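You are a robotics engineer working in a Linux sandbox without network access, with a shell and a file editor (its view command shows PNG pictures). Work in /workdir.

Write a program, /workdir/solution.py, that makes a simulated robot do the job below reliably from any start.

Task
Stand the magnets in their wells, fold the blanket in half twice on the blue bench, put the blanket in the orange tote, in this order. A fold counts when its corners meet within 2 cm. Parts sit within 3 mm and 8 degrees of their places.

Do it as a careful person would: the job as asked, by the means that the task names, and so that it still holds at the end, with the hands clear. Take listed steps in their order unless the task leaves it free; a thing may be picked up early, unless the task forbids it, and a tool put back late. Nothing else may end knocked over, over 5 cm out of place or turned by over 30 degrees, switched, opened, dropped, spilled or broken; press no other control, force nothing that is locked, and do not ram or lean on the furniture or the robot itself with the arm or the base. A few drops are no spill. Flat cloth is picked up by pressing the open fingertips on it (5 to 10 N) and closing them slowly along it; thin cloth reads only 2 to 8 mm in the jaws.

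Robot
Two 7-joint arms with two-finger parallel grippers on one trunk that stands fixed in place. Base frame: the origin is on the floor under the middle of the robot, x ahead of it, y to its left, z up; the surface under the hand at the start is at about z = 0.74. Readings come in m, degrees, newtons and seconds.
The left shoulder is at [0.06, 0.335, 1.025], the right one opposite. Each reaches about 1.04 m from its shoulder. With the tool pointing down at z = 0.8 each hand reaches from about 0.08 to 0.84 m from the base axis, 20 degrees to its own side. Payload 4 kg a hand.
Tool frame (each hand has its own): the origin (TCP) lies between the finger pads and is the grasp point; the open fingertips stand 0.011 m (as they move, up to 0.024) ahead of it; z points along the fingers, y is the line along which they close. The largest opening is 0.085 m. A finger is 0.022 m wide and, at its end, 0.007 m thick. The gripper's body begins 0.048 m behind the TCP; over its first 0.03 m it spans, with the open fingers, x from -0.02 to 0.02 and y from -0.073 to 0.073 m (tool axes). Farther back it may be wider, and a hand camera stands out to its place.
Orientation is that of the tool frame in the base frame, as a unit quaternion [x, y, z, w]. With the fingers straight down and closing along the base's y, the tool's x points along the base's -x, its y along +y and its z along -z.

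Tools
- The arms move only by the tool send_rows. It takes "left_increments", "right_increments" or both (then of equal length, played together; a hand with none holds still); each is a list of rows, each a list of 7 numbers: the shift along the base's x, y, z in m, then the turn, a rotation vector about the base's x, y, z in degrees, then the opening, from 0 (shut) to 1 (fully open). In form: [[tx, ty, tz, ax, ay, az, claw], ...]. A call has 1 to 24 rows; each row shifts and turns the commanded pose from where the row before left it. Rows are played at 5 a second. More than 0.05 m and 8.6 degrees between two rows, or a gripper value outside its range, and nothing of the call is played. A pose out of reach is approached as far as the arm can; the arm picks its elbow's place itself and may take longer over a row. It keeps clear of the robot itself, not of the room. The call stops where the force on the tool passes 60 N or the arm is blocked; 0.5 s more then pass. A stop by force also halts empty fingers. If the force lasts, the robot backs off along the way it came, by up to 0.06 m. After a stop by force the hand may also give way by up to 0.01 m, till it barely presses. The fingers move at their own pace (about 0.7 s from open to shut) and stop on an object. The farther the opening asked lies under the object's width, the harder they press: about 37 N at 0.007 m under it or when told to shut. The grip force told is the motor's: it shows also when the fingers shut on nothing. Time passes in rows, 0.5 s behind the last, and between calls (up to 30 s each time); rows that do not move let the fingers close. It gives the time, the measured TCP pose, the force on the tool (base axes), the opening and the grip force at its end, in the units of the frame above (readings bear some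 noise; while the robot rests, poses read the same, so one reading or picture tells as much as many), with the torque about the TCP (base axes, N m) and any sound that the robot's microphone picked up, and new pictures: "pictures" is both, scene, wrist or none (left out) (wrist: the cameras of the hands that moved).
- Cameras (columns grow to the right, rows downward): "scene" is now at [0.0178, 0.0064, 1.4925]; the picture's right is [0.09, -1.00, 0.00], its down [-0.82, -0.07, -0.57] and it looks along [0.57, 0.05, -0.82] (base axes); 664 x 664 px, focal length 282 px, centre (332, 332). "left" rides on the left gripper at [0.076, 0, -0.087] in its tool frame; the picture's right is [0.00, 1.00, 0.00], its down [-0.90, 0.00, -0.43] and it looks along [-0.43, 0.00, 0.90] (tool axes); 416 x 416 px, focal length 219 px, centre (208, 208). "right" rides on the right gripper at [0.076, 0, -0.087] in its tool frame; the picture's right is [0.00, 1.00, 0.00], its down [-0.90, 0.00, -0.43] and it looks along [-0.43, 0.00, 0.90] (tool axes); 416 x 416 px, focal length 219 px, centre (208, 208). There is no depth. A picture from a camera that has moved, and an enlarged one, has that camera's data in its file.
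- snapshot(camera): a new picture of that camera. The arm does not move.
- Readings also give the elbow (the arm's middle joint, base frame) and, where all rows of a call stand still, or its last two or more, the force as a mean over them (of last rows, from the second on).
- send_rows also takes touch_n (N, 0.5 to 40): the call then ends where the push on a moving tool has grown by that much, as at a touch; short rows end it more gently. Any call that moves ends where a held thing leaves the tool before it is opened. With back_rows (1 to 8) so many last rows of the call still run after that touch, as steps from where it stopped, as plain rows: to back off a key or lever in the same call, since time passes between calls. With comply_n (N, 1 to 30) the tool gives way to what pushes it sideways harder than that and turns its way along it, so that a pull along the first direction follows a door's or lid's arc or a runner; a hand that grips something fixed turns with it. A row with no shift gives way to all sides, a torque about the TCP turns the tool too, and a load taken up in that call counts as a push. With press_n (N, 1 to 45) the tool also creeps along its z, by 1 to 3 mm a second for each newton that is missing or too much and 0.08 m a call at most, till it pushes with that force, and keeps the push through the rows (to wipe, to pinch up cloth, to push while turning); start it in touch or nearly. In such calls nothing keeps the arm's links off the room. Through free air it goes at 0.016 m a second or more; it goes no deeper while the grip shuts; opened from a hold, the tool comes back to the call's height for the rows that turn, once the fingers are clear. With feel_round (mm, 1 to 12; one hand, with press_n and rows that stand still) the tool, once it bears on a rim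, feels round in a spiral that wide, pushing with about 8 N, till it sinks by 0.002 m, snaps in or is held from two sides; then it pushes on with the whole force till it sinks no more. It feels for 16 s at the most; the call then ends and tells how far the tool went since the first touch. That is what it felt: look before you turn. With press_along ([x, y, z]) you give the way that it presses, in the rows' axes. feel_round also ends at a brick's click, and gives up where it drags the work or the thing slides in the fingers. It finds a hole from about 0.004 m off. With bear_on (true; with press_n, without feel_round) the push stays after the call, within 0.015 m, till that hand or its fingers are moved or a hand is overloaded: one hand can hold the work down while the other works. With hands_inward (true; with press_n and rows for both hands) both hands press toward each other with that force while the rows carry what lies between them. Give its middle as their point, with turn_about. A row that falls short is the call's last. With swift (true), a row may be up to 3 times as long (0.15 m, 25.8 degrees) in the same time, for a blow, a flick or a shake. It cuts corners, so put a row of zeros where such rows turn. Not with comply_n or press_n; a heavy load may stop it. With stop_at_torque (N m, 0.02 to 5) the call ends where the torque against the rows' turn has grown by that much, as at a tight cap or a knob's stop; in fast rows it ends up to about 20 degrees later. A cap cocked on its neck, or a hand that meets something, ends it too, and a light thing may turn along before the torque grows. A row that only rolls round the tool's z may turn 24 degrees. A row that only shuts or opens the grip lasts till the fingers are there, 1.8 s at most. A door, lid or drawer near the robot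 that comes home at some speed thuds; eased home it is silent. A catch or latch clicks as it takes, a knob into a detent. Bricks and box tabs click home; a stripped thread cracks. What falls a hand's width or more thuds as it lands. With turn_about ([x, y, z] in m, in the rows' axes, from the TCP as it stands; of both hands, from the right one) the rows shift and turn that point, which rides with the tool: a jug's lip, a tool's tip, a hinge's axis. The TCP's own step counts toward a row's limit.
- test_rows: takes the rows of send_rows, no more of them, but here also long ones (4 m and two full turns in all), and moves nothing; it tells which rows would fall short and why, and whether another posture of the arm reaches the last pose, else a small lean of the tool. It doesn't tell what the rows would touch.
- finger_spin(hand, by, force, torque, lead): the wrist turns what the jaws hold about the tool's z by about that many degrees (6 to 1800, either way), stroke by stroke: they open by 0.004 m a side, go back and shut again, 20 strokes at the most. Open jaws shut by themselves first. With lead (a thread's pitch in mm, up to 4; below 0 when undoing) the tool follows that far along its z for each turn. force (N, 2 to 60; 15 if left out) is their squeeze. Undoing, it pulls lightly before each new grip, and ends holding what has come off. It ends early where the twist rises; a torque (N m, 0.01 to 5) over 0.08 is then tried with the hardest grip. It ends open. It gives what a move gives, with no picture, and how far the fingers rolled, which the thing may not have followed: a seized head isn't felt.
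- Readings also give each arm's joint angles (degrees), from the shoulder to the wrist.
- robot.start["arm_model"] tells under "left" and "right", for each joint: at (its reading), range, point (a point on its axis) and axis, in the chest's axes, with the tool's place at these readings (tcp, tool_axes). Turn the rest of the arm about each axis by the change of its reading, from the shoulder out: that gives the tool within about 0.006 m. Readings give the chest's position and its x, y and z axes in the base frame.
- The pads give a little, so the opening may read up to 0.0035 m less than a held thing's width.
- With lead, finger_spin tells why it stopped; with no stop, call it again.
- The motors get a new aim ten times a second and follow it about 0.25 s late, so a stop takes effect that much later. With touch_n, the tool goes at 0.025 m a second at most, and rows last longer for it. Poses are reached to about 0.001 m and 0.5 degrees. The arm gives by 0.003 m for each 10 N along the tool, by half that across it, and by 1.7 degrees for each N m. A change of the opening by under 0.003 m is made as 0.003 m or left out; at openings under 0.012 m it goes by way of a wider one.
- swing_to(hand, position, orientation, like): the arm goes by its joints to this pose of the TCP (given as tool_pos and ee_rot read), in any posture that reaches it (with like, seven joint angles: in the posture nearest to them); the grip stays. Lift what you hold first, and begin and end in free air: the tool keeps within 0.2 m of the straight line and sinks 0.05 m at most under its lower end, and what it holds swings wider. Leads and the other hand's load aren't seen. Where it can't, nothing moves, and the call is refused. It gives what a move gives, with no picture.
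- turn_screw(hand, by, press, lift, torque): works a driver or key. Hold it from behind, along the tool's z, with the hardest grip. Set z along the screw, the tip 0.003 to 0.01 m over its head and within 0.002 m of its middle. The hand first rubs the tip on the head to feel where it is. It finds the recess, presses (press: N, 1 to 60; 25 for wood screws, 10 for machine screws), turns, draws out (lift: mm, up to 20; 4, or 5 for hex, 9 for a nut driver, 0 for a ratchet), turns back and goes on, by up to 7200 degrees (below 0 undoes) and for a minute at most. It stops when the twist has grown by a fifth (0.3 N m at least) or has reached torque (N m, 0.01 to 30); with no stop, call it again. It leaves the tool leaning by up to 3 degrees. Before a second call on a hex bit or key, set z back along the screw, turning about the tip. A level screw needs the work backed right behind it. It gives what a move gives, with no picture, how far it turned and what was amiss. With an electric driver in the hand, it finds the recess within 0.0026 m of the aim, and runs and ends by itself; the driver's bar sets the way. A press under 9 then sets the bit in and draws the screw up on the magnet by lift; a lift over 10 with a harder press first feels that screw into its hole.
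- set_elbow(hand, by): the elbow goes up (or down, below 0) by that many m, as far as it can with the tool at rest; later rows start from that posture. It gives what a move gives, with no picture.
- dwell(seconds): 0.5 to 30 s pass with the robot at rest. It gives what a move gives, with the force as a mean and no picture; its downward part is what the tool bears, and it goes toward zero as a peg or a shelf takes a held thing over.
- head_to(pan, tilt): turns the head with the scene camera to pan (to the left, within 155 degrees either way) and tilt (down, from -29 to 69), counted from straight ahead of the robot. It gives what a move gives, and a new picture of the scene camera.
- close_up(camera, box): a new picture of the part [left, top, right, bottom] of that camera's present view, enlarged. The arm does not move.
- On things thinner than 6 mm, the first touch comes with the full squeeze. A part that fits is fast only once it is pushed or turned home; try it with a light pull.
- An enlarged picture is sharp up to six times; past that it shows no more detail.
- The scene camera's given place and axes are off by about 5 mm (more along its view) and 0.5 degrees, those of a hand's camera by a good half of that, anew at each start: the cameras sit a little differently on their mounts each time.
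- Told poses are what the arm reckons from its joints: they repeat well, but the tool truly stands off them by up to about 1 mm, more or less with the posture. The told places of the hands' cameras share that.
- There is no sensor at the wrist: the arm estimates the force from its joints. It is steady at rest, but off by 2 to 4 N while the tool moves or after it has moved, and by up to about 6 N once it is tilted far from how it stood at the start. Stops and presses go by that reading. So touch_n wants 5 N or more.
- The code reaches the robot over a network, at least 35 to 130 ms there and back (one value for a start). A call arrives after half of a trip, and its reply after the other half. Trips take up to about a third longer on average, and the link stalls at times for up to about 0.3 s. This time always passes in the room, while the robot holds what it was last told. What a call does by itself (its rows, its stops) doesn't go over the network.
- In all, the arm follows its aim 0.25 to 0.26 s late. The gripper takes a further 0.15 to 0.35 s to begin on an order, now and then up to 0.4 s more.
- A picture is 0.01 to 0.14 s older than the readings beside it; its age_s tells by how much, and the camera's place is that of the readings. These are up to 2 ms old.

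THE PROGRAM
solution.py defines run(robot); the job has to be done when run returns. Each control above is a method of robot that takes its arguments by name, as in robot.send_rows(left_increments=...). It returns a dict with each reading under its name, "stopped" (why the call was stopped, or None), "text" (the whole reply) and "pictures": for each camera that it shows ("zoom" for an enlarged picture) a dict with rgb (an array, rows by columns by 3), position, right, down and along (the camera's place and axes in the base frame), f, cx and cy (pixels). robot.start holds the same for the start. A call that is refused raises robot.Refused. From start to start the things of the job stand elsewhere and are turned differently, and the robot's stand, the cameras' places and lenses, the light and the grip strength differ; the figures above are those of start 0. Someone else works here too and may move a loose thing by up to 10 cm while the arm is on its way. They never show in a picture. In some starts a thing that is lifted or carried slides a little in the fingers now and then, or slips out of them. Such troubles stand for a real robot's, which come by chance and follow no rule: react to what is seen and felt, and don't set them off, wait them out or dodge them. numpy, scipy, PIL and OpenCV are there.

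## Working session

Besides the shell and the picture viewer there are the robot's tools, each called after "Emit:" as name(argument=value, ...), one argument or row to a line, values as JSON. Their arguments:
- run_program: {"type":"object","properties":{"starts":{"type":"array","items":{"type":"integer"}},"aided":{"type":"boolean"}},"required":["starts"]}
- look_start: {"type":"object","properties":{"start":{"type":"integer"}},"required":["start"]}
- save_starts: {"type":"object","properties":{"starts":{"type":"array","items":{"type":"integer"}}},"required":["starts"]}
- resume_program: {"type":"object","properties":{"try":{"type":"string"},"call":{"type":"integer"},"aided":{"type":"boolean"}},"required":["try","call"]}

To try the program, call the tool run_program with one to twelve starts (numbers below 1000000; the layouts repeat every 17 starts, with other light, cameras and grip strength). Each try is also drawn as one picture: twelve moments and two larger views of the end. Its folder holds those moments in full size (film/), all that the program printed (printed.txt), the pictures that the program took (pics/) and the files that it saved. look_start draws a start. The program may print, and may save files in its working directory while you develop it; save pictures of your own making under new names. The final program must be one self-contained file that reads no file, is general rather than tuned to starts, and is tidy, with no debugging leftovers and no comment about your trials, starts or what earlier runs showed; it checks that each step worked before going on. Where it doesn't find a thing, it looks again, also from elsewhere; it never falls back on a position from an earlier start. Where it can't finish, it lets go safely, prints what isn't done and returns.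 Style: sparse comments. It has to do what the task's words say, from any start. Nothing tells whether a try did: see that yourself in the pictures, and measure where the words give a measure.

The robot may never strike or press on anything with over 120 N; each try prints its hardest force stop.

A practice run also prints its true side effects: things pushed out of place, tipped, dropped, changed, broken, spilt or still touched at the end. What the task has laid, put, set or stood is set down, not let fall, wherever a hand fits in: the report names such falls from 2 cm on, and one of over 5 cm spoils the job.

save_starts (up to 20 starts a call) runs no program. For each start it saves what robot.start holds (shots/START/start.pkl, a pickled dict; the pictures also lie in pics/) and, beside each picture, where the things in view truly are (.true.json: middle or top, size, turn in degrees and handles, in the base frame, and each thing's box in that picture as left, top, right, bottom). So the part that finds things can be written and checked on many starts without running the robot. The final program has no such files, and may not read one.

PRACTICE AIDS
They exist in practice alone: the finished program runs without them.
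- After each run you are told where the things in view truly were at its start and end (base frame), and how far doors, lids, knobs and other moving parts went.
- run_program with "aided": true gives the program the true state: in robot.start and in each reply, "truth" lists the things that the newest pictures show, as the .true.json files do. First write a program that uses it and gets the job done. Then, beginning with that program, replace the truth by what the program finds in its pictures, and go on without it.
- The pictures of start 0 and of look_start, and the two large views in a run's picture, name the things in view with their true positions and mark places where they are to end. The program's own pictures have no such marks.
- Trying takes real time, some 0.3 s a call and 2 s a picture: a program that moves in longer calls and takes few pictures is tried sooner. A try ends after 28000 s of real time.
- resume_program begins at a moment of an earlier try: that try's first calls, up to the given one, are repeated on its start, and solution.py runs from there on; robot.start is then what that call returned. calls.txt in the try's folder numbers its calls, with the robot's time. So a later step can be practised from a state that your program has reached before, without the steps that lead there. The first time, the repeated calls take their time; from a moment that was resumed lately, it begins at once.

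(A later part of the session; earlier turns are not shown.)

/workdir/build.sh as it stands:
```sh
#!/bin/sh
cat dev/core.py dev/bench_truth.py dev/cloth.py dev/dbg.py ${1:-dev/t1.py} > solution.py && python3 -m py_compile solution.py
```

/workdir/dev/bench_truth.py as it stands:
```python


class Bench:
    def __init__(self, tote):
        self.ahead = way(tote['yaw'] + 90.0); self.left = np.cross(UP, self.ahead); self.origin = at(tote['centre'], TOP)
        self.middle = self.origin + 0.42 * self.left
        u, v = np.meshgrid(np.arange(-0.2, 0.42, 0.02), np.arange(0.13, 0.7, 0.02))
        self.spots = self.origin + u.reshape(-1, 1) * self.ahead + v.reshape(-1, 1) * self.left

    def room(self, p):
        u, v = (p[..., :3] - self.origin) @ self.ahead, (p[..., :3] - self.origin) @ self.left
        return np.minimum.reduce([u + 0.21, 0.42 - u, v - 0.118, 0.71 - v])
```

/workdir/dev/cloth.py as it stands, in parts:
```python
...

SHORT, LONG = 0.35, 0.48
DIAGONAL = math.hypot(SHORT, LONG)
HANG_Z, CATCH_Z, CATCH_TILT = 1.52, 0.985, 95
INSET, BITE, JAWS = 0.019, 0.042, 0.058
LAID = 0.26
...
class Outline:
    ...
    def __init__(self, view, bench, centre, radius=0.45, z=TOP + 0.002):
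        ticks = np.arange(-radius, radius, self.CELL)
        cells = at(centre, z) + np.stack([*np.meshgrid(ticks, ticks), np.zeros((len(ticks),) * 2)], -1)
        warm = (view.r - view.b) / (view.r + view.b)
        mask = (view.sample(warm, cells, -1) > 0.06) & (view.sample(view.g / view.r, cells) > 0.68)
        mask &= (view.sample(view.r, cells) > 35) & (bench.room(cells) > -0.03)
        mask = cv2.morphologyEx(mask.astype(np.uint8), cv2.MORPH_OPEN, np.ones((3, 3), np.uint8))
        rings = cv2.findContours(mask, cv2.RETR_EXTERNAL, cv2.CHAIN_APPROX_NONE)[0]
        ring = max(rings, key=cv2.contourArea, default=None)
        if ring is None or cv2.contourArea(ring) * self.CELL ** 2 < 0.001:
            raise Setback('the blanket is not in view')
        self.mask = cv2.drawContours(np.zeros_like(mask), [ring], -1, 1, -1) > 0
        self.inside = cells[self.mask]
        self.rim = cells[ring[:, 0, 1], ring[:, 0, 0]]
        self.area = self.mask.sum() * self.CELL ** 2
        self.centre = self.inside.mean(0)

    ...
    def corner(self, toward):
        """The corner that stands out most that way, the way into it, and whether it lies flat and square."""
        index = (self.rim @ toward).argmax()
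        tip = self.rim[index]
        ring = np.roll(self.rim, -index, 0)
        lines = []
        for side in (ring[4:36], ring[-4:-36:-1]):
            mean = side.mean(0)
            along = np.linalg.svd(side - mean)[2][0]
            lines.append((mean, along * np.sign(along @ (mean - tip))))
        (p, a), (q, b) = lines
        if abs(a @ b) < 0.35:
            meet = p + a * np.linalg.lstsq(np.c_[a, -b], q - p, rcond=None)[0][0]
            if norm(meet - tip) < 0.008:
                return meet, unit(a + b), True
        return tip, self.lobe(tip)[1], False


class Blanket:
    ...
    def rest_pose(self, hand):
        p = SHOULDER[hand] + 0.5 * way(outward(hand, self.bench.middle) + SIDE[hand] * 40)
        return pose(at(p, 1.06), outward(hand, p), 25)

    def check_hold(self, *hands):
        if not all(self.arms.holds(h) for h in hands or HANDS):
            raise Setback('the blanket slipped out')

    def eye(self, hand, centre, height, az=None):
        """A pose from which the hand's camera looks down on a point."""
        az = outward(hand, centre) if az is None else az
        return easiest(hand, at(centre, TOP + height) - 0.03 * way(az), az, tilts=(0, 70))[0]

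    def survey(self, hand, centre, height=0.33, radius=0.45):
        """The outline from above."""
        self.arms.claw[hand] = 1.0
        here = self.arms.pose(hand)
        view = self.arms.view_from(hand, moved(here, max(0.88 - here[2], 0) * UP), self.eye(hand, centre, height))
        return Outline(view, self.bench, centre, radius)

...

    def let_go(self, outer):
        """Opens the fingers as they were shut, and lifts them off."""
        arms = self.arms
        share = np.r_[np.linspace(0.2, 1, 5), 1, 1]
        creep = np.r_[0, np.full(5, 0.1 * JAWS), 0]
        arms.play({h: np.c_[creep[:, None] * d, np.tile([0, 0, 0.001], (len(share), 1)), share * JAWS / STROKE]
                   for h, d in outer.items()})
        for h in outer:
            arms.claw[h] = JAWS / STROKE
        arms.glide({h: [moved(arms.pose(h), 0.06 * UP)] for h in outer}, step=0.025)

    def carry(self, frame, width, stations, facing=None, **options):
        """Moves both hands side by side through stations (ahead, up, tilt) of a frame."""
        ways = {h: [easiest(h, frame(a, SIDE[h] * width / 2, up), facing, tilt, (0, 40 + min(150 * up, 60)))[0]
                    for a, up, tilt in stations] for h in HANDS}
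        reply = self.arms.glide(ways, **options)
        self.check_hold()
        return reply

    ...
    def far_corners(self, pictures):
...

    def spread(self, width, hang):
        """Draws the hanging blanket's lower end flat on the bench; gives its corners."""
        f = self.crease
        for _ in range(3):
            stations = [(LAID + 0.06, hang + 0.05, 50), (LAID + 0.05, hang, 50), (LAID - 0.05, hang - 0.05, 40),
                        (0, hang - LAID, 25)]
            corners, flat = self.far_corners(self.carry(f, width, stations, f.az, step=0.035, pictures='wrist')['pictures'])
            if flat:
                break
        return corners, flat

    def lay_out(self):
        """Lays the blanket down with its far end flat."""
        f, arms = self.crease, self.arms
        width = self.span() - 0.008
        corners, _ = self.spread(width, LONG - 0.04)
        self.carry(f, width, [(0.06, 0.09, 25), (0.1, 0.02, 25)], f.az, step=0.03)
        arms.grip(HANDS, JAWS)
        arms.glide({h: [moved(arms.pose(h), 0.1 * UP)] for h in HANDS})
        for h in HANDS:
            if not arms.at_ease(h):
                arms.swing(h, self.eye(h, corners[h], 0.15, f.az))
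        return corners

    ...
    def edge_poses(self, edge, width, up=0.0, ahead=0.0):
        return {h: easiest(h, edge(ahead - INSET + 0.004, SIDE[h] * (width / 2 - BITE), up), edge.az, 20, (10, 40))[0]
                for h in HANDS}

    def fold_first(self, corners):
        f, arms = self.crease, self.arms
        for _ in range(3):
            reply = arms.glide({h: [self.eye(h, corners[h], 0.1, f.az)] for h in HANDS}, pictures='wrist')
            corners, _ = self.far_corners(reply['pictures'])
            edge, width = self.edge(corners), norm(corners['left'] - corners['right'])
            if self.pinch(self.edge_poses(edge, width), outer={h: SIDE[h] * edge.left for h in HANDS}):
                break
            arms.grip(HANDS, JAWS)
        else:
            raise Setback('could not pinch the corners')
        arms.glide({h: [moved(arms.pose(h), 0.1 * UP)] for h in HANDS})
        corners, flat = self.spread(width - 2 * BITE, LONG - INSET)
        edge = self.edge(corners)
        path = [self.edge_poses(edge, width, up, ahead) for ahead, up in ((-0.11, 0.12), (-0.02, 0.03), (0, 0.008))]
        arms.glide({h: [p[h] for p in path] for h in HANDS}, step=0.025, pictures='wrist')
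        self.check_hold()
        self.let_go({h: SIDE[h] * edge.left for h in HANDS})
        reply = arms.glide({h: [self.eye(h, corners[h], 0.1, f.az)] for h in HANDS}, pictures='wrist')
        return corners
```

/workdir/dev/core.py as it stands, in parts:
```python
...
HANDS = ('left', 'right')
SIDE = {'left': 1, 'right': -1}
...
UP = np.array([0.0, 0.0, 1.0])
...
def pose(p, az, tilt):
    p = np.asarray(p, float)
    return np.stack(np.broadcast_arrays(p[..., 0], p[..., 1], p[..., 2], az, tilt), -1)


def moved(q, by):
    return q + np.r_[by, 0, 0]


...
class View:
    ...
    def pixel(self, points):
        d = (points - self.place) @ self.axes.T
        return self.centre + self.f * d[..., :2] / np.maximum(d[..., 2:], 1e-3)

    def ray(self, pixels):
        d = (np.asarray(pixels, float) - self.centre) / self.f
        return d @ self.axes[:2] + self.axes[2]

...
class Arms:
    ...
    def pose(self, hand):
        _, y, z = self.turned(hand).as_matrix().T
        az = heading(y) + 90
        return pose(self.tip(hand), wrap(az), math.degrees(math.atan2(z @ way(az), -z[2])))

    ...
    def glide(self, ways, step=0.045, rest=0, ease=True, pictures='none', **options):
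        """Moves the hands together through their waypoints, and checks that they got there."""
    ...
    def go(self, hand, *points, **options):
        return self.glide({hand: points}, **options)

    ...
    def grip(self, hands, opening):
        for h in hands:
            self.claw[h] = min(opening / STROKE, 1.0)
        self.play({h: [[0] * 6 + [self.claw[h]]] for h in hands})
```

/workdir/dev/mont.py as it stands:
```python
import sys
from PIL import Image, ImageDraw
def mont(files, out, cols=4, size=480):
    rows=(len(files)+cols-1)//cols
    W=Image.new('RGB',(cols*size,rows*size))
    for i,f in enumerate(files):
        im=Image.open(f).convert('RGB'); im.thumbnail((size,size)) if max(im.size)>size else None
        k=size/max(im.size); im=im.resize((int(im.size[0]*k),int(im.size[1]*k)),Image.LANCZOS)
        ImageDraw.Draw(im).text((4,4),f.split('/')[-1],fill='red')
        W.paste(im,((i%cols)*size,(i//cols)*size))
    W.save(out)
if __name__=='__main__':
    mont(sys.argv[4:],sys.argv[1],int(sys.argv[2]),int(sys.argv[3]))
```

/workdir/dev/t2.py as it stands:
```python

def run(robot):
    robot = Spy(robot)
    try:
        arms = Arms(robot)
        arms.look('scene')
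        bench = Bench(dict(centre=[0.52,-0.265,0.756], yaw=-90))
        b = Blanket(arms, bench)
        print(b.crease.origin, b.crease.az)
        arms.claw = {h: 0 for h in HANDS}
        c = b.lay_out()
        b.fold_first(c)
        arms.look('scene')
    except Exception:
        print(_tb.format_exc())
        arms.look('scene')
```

Emit:
resume_program(
  try="007_start1",
  call=73,
  aided=true,
)

```text
start 1: the program ran to its end; ended at 268 s after 18 calls; force stops 0; side effects: none; picture: runs/013_start1/film.png
truly, at the start (base frame, m): magnet middle [0.575, -0.422, 0.757], turned 58.0 degrees; magnet middle [0.352, -0.42, 0.757], turned 84.0 degrees; magnet middle [0.464, -0.437, 0.757], turned -59.0 degrees; magnet middle [0.646, -0.451, 0.757], turned -143.0 degrees; magnet middle [0.78, -0.303, 0.757], turned -150.0 degrees; blanket middle [0.621, 0.149, 0.76], its own corners [[0.463, 0.176, 0.741], [0.582, 0.106, 0.741], [0.682, 0.225, 0.746], [0.626, 0.102, 0.741]], 23% lying open; blue bench top [0.625, 0.234, 0.74], turned 90.0 degrees; orange tote top [0.548, -0.265, 0.744], turned -90.0 degrees; spool washer middle [0.56, -0.585, 0.745], turned -90.0 degrees; small wire spool middle [0.45, -0.628, 0.769], turned -90.0 degrees; tote middle [0.52, -0.265, 0.756], turned -90.0 degrees; brake disc middle [0.56, -0.66, 0.745], turned -90.0 degrees; brake spring middle [0.61, -0.725, 0.75], turned -90.0 degrees; wing nut middle [0.61, -0.795, 0.75], turned -90.0 degrees
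truly, at the end (base frame, m): magnet middle [0.575, -0.422, 0.757], turned 58.0 degrees; magnet middle [0.352, -0.42, 0.757], turned 84.0 degrees; magnet middle [0.464, -0.437, 0.757], turned -59.0 degrees; magnet middle [0.646, -0.451, 0.757], turned -143.0 degrees; blanket middle [0.459, 0.103, 0.743], its own corners [[0.566, -0.051, 0.745], [0.535, 0.247, 0.743], [0.583, 0.285, 0.741], [0.598, -0.065, 0.741]], 54% lying open; blue bench top [0.625, 0.234, 0.74], turned 90.0 degrees; orange tote top [0.548, -0.265, 0.744], turned -90.0 degrees; tote middle [0.52, -0.265, 0.756], turned -90.0 degrees; firebrick liner middle [0.64, 0.474, 0.803], turned -90.0 degrees; flue top middle [0.5, 0.497, 0.75], turned -90.0 degrees; fire grate middle [0.38, 0.5, 0.752], turned 0.0 degrees; liner comb middle [0.64, 0.5, 0.752], turned -90.0 degrees; firebrick liner middle [0.64, 0.526, 0.803], turned -90.0 degrees; burner foot plate middle [0.525, 0.675, 0.746], turned -90.0 degrees
```

```bash
cd /workdir && cat > dev/lg.sh <<'E'
#!/bin/sh
sed -e 's/send_rows //; s/<_run_code//; s/<_run_module_as_main//; s/real=[0-9]*//; s/ q\[[^]]*\]//g; s/np.float64//g; s/array//g; s/F\[[^]]*\] //g' runs/$1*/log.txt | cut -c1-${2:-170}
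E
chmod +x dev/lg.sh; dev/lg.sh 013; ls runs/013_start1/pics | grep png | tr '\n' ' '
```

```text
[1] snapshot look t=None  scene
     c [[0.652, -0.073, 0.872], [0.594, 0.262, 0.856], [0.633, 0.209, 1.307], [0.586, -0.075, 1.301]] open 0.09 top 1.321
## [0.34  0.105 0.74 ] 0.0
[2] carry<spread<lay_out t=226.9  right+left | l [0.34  0.249 0.92 ] gap 0.0017 g30.3 | r [ 0.341 -0.041  0.92 ] gap 0.002 g4.5
     c [[0.603, -0.059, 0.741], [0.605, 0.296, 0.744], [0.37, 0.235, 0.899], [0.322, -0.041, 0.943]] open 0.6 top 0.952
## corners {'left': ([0.53 , 0.292, 0.74 ]), 'right': ([ 0.602, -0.057,  0.74 ])} True 0.35692807505695595
[3] carry<lay_out t=229.5   | l [0.44  0.249 0.76 ] gap 0.0017 g30.8 | r [ 0.44  -0.039  0.76 ] gap 0.002 g4.7
     c [[0.604, -0.059, 0.741], [0.605, 0.296, 0.744], [0.467, 0.237, 0.742], [0.422, -0.039, 0.783]] open 0.6 top 0.792
[4] grip<lay_out t=231.0   | l [0.44  0.249 0.76 ] gap 0.0585 g0.1 | r [ 0.44  -0.039  0.76 ] gap 0.0575 g0.1
     c [[0.604, -0.059, 0.741], [0.605, 0.296, 0.744], [0.466, 0.229, 0.742], [0.513, -0.046, 0.743]] open 0.6 top 0.78
[5] lay_out t=232.8   | l [0.44  0.25  0.861] gap 0.0585 g0.1 | r [ 0.44 -0.04  0.86] gap 0.0575 g0.0
     c [[0.604, -0.059, 0.741], [0.605, 0.296, 0.744], [0.469, 0.229, 0.742], [0.513, -0.046, 0.743]] open 0.6 top 0.78
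[6] swing_to swing<lay_out t=241.7   | r [ 0.572 -0.057  0.89 ] gap 0.0575 g0.1
[7] fold_first t=243.5  right+left | l [0.5   0.292 0.84 ] gap 0.0585 g0.2 | r [ 0.572 -0.058  0.84 ] gap 0.0581 g0.0
## corners {'left': ([0.606, 0.295, 0.74 ]), 'right': ([ 0.607, -0.058,  0.74 ])} True 0.3529563605293429
[8] pinch<fold_first t=245.4   | l [0.591 0.282 0.747] gap 0.0585 g0.1 | r [ 0.592 -0.044  0.748] gap 0.0575 g0.1
[9] pinch<fold_first t=249.2   | l [0.593 0.254 0.745] gap 0.0024 g31.0 | r [ 0.593 -0.016  0.744] gap 0.0024 g31.1
     c [[0.606, -0.016, 0.742], [0.599, 0.254, 0.744], [0.473, 0.227, 0.742], [0.519, -0.04, 0.754]] open 0.56 top 0.78
[10] pinch<fold_first t=250.3   | l [0.591 0.253 0.764] gap 0.0024 g30.7 | r [ 0.591 -0.015  0.763] gap 0.0024 g30.6
     c [[0.604, -0.016, 0.76], [0.597, 0.253, 0.762], [0.473, 0.227, 0.742], [0.515, -0.038, 0.764]] open 0.56 top 0.78
[11] fold_first t=252.1   | l [0.591 0.252 0.864] gap 0.0024 g31.0 | r [ 0.592 -0.016  0.863] gap 0.0024 g30.9
     c [[0.604, -0.016, 0.86], [0.597, 0.253, 0.863], [0.512, 0.229, 0.776], [0.501, -0.006, 0.832]] open 0.46 top 0.88
[12] carry<spread<fold_first t=257.4   | l [0.406 0.239 1.008] gap 0.0024 g30.8 | r [ 0.407 -0.028  1.008] gap 0.0024 g31.1
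     c [[0.419, -0.029, 1.007], [0.412, 0.24, 1.006], [0.583, 0.277, 0.741], [0.574, -0.068, 0.741]] open 0.45 top 1.024
[13] carry<spread<fold_first t=258.8  right+left | l [0.339 0.239 0.941] gap 0.0024 g30.8 | r [ 0.34  -0.029  0.94 ] gap 0.0024 g30.4
     c [[0.352, -0.03, 0.938], [0.345, 0.24, 0.938], [0.583, 0.277, 0.741], [0.573, -0.068, 0.741]] open 0.57 top 0.956
## corners {'left': ([0.538, 0.278, 0.74 ]), 'right': ([ 0.573, -0.069,  0.74 ])} True 0.3480477775258797
[14] fold_first t=262.4  right+left | l [0.528 0.237 0.748] gap 0.0024 g30.5 | r [ 0.554 -0.03   0.748] gap 0.0024 g31.2
     c [[0.567, -0.029, 0.746], [0.534, 0.238, 0.746], [0.583, 0.285, 0.741], [0.597, -0.065, 0.741]] open 0.54 top 0.764
[15] let_go<fold_first t=264.7   | l [0.525 0.266 0.747] gap 0.0585 g0.0 | r [ 0.557 -0.059  0.749] gap 0.0581 g0.1
     c [[0.566, -0.051, 0.745], [0.535, 0.247, 0.743], [0.583, 0.285, 0.741], [0.598, -0.065, 0.741]] open 0.54 top 0.76
[16] let_go<fold_first t=266.5   | l [0.525 0.266 0.809] gap 0.0585 g0.1 | r [ 0.557 -0.059  0.808] gap 0.0581 g0.1
[17] fold_first t=268.0  right+left | l [0.509 0.278 0.839] gap 0.0585 g0.0 | r [ 0.542 -0.068  0.841] gap 0.0581 g0.0
[18] snapshot look t=None  scene
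098_scene.png 099_scene.png 100_left.png 100_right.png 106_left.png 106_right.png 113_left.png 113_right.png 115_left.png 115_right.png 118_left.png 118_right.png 119_scene.png 
```

```bash
cd /workdir && python3 dev/mont.py v/a.png 4 416 runs/013_start1/pics/{100_left,100_right,113_left,113_right,115_left,115_right,118_left,118_right}.png; grep -E '^\[1[23]\]' -A1 runs/013_start1/log.txt | grep '>' 
```

```text
(no output)
```

View /workdir/v/a.png

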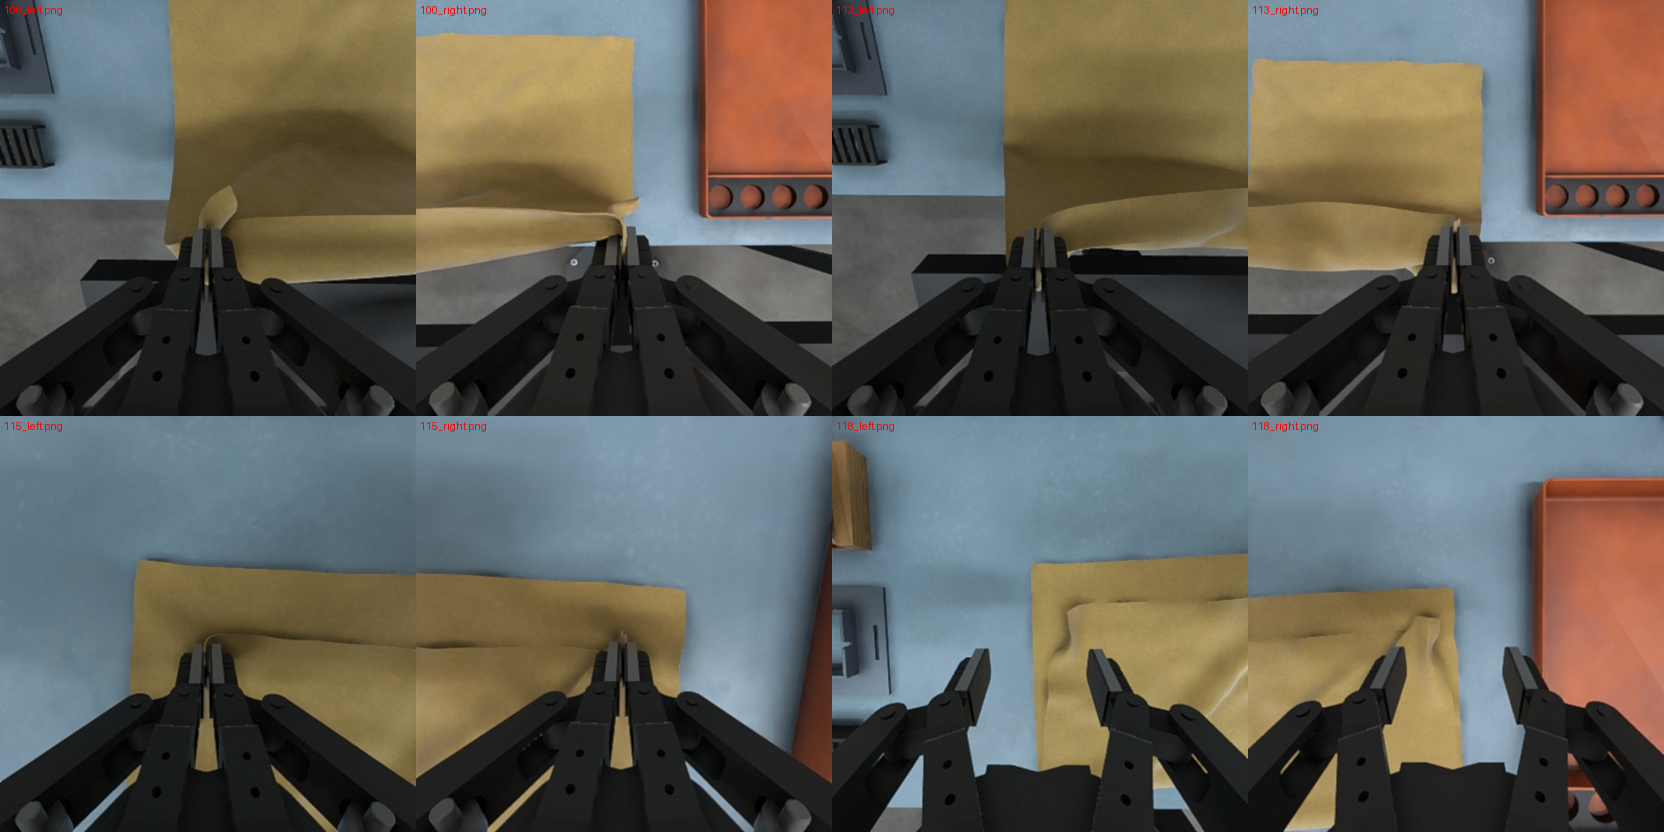

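```bash
cd /workdir && python3 - <<'E'
s=open('dev/core.py').read()
s=s.replace('''    def ray(self, pixels):''','''    def shows(self, points, border=6):
        px = self.pixel(points)
        return ((px > border) & (px < self.rgb.shape[0] - border)).all(-1)

    def ray(self, pixels):''')
open('dev/core.py','w').write(s)
s=open('dev/cloth.py').read()
s=s.replace("SHORT, LONG = 0.35, 0.48","SHORT, LONG = 0.35, 0.47")
s=s.replace("INSET, BITE, JAWS = 0.019, 0.042, 0.058","INSET, BITE, JAWS = 0.016, 0.042, 0.058")
s=s.replace("        self.area = self.mask.sum()","        self.view = view\n        self.area = self.mask.sum()")
s=s.replace("if abs(a @ b) < 0.35:","if abs(a @ b) < 0.35 and self.view.shows(tip):")
a=s.index("    def let_go(self, outer):"); b=s.index("    def carry(")
s=s[:a]+'''    def let_go(self, outer):
        """Opens the fingers a little and slides them off, which draws the pleats flat."""
        arms = self.arms
        arms.grip(outer, 0.018)
        ways = {h: [moved(arms.pose(h), (BITE + 0.012) * d + up * UP) for up in (0, 0.06)] for h, d in outer.items()}
        arms.glide(ways, step=0.012, ease=False)

'''+s[b:]
a=s.index("    def spread(self, width, hang):"); b=s.index("    def lay_out(")
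s=s[:a]+'''    def spread(self, width, hang):
        """Draws the hanging blanket's lower end flat on the bench; gives its corners."""
        f = self.crease
        stations = [(LAID + 0.06, hang + 0.05, 50), (LAID + 0.05, hang, 50), (LAID - 0.04, hang - 0.05, 45),
                    (LAID - 0.18, hang - 0.18, 35)]
        for _ in range(3):
            reply = self.carry(f, width, stations, f.az, step=0.035, pictures='wrist')
            corners, flat = self.far_corners(reply['pictures'])
            if flat:
                break
        return corners, flat

'''+s[b:]
s=s.replace("self.carry(f, width, [(0.06, 0.09, 25), (0.1, 0.02, 25)], f.az, step=0.03)","self.carry(f, width, [(0, 0.17, 25), (0.06, 0.09, 25), (0.1, 0.02, 25)], f.az, step=0.03)")
s=s.replace("corners, _ = self.spread(width, LONG - 0.04)","corners, _ = self.spread(width, LONG - 0.035)")
s=s.replace("edge(ahead - INSET + 0.004,","edge(ahead - INSET,")
a=s.index("        edge = self.edge(corners)\n        path =")
s=s[:a]+'''        edge = self.edge(corners)
        path = [self.edge_poses(edge, width, up, 0.012 - up) for up in (0.22, 0.05)]
        reply = arms.glide({h: [p[h] for p in path] for h in HANDS}, step=0.025, pictures='wrist')
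        self.check_hold()
        corners, flat = self.far_corners(reply['pictures'])
        edge = self.edge(corners)
        path = [self.edge_poses(edge, width, up, ahead) for up, ahead in ((0.02, -0.004), (0.011, 0.002))]
        arms.glide({h: [p[h] for p in path] for h in HANDS}, step=0.015)
        self.check_hold()
        self.let_go({h: SIDE[h] * edge.left for h in HANDS})
        reply = arms.glide({h: [self.eye(h, corners[h], 0.1, f.az)] for h in HANDS}, pictures='wrist')
        return corners
'''
open('dev/cloth.py','w').write(s)
s=open('dev/t2.py').read()
s=s.replace("        b.fold_first(c)\n","        b.fold_first(c)\n        arms.go('left', b.rest_pose('left'))\n        b.survey('right', b.crease(0.13), 0.25)\n")
open('dev/t2.py','w').write(s)
E
./build.sh dev/t2.py
```

```text
(no output)
```

Emit:
resume_program(
  try="007_start1",
  call=73,
  aided=true,
)

```text
start 1: the program ran to its end; ended at 276 s after 20 calls; force stops 0; side effects: none; picture: runs/014_start1/film.png
truly, at the start (base frame, m): magnet middle [0.575, -0.422, 0.757], turned 58.0 degrees; magnet middle [0.352, -0.42, 0.757], turned 84.0 degrees; magnet middle [0.464, -0.437, 0.757], turned -59.0 degrees; magnet middle [0.646, -0.451, 0.757], turned -143.0 degrees; magnet middle [0.78, -0.303, 0.757], turned -150.0 degrees; blanket middle [0.621, 0.149, 0.76], its own corners [[0.463, 0.176, 0.741], [0.582, 0.106, 0.741], [0.682, 0.225, 0.746], [0.626, 0.102, 0.741]], 23% lying open; blue bench top [0.625, 0.234, 0.74], turned 90.0 degrees; orange tote top [0.548, -0.265, 0.744], turned -90.0 degrees; spool washer middle [0.56, -0.585, 0.745], turned -90.0 degrees; small wire spool middle [0.45, -0.628, 0.769], turned -90.0 degrees; tote middle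 [0.52, -0.265, 0.756], turned -90.0 degrees; brake disc middle [0.56, -0.66, 0.745], turned -90.0 degrees; brake spring middle [0.61, -0.725, 0.75], turned -90.0 degrees; wing nut middle [0.61, -0.795, 0.75], turned -90.0 degrees
truly, at the end (base frame, m): magnet middle [0.575, -0.422, 0.757], turned 58.0 degrees; magnet middle [0.352, -0.42, 0.757], turned 84.0 degrees; magnet middle [0.464, -0.437, 0.757], turned -59.0 degrees; magnet middle [0.646, -0.451, 0.757], turned -143.0 degrees; magnet middle [0.78, -0.303, 0.757], turned -150.0 degrees; blanket middle [0.498, 0.092, 0.742], its own corners [[0.602, -0.079, 0.743], [0.608, 0.229, 0.743], [0.627, 0.258, 0.741], [0.602, -0.09, 0.741]], 51% lying open; blue bench top [0.625, 0.234, 0.74], turned 90.0 degrees; orange tote top [0.548, -0.265, 0.744], turned -90.0 degrees; firebrick liner middle [0.64, 0.474, 0.803], turned -90.0 degrees; firebrick liner middle [0.64, 0.526, 0.803], turned -90.0 degrees; flue top middle [0.5, 0.497, 0.75], turned -90.0 degrees; liner comb middle [0.64, 0.5, 0.752], turned -90.0 degrees; fire grate middle [0.38, 0.5, 0.752], turned 0.0 degrees; burner foot plate middle [0.525, 0.675, 0.746], turned -90.0 degrees; leaflet middle [0.823, 0.675, 0.873], turned -90.0 degrees; tote middle [0.52, -0.265, 0.756], turned -90.0 degrees
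```

```bash
cd /workdir; dev/lg.sh 014 | tail -32; python3 dev/mont.py v/a.png 4 416 $(ls runs/014_start1/pics/*.png | tail -8)
```

```text
[3] carry<lay_out t=229.3   | l [0.441 0.25  0.76 ] gap 0.0017 g30.8 | r [ 0.44  -0.039  0.76 ] gap 0.002 g4.7
     c [[0.619, -0.062, 0.741], [0.627, 0.293, 0.744], [0.458, 0.224, 0.742], [0.422, -0.039, 0.783]] open 0.61 top 0.791
[4] grip<lay_out t=230.9   | l [0.441 0.25  0.76 ] gap 0.0585 g0.1 | r [ 0.44  -0.039  0.76 ] gap 0.0575 g0.1
     c [[0.619, -0.062, 0.741], [0.627, 0.293, 0.744], [0.468, 0.244, 0.751], [0.46, -0.026, 0.784]] open 0.61 top 0.785
[5] lay_out t=232.6   | l [0.441 0.249 0.86 ] gap 0.0585 g0.1 | r [ 0.441 -0.039  0.86 ] gap 0.0581 g0.0
     c [[0.619, -0.062, 0.741], [0.627, 0.293, 0.744], [0.466, 0.23, 0.742], [0.469, -0.033, 0.782]] open 0.61 top 0.782
[6] swing_to swing<lay_out t=242.9   | r [ 0.592 -0.061  0.89 ] gap 0.0575 g0.0
[7] fold_first t=244.9  right+left | l [0.596 0.291 0.84 ] gap 0.0585 g0.1 | r [ 0.592 -0.06   0.84 ] gap 0.0575 g0.1
## corners {'left': ([0.629, 0.292, 0.74 ]), 'right': ([ 0.621, -0.06 ,  0.74 ])} True 0.35195876057625586
[8] pinch<fold_first t=246.7   | l [0.612 0.279 0.748] gap 0.0585 g0.0 | r [ 0.605 -0.046  0.748] gap 0.0575 g0.0
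[9] pinch<fold_first t=250.4   | l [0.613 0.251 0.745] gap 0.0048 g4.3 | r [ 0.608 -0.017  0.745] gap 0.0054 g5.1
     c [[0.623, -0.022, 0.742], [0.62, 0.253, 0.744], [0.471, 0.229, 0.742], [0.472, -0.031, 0.782]] open 0.57 top 0.783
[10] pinch<fold_first t=252.1   | l [0.611 0.251 0.763] gap 0.0024 g30.5 | r [ 0.606 -0.017  0.762] gap 0.0024 g30.7
     c [[0.621, -0.019, 0.759], [0.618, 0.251, 0.762], [0.471, 0.229, 0.742], [0.472, -0.031, 0.782]] open 0.57 top 0.783
[11] fold_first t=253.8   | l [0.61  0.251 0.863] gap 0.0024 g31.2 | r [ 0.607 -0.017  0.863] gap 0.0024 g30.9
     c [[0.622, -0.019, 0.859], [0.617, 0.251, 0.862], [0.512, 0.23, 0.764], [0.516, -0.02, 0.813]] open 0.47 top 0.879
[12] carry<spread<fold_first t=259.1  right+left | l [0.42  0.239 1.014] gap 0.0024 g30.8 | r [ 0.419 -0.028  1.013] gap 0.0024 g31.1
     c [[0.435, -0.029, 1.014], [0.427, 0.239, 1.014], [0.606, 0.278, 0.743], [0.599, -0.066, 0.741]] open 0.47 top 1.032
## corners {'left': ([0.607, 0.279, 0.74 ]), 'right': ([ 0.602, -0.068,  0.74 ])} True 0.3464770811145996
[13] fold_first t=263.1  right+left | l [0.553 0.24  0.79 ] gap 0.0024 g30.6 | r [ 0.549 -0.029  0.79 ] gap 0.0024 g30.9
     c [[0.565, -0.029, 0.787], [0.56, 0.241, 0.789], [0.607, 0.278, 0.742], [0.598, -0.068, 0.741]] open 0.52 top 0.806
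## corners {'left': ([0.607, 0.279, 0.74 ]), 'right': ([ 0.601, -0.068,  0.74 ])} True 0.34639867627937754
[14] fold_first t=265.1   | l [0.593 0.24  0.752] gap 0.0024 g31.1 | r [ 0.588 -0.028  0.751] gap 0.0024 g30.9
     c [[0.603, -0.029, 0.748], [0.6, 0.24, 0.75], [0.617, 0.278, 0.741], [0.602, -0.071, 0.741]] open 0.51 top 0.768
[15] grip<let_go<fold_first t=266.4   | l [0.593 0.24  0.752] gap 0.0184 g0.0 | r [ 0.587 -0.028  0.751] gap 0.0184 g0.0
     c [[0.603, -0.034, 0.743], [0.6, 0.248, 0.749], [0.617, 0.278, 0.741], [0.602, -0.071, 0.741]] open 0.51 top 0.767
[16] let_go<fold_first t=269.0   | l [0.593 0.293 0.811] gap 0.0184 g0.1 | r [ 0.586 -0.082  0.811] gap 0.0184 g0.1
     c [[0.602, -0.079, 0.743], [0.608, 0.229, 0.743], [0.627, 0.258, 0.741], [0.602, -0.09, 0.741]] open 0.51 top 0.759
[17] fold_first t=269.9  right+left | l [0.577 0.279 0.84 ] gap 0.0184 g0.0 | r [ 0.57  -0.066  0.84 ] gap 0.0184 g0.0
[18] _run_code t=272.6   | l [0.533 0.495 1.06 ] gap 0.0184 g0.0
[19] view_from<survey t=275.3  right | r [0.449 0.083 0.991] gap 0.0853 g0.0
[20] snapshot look t=None  scene
```

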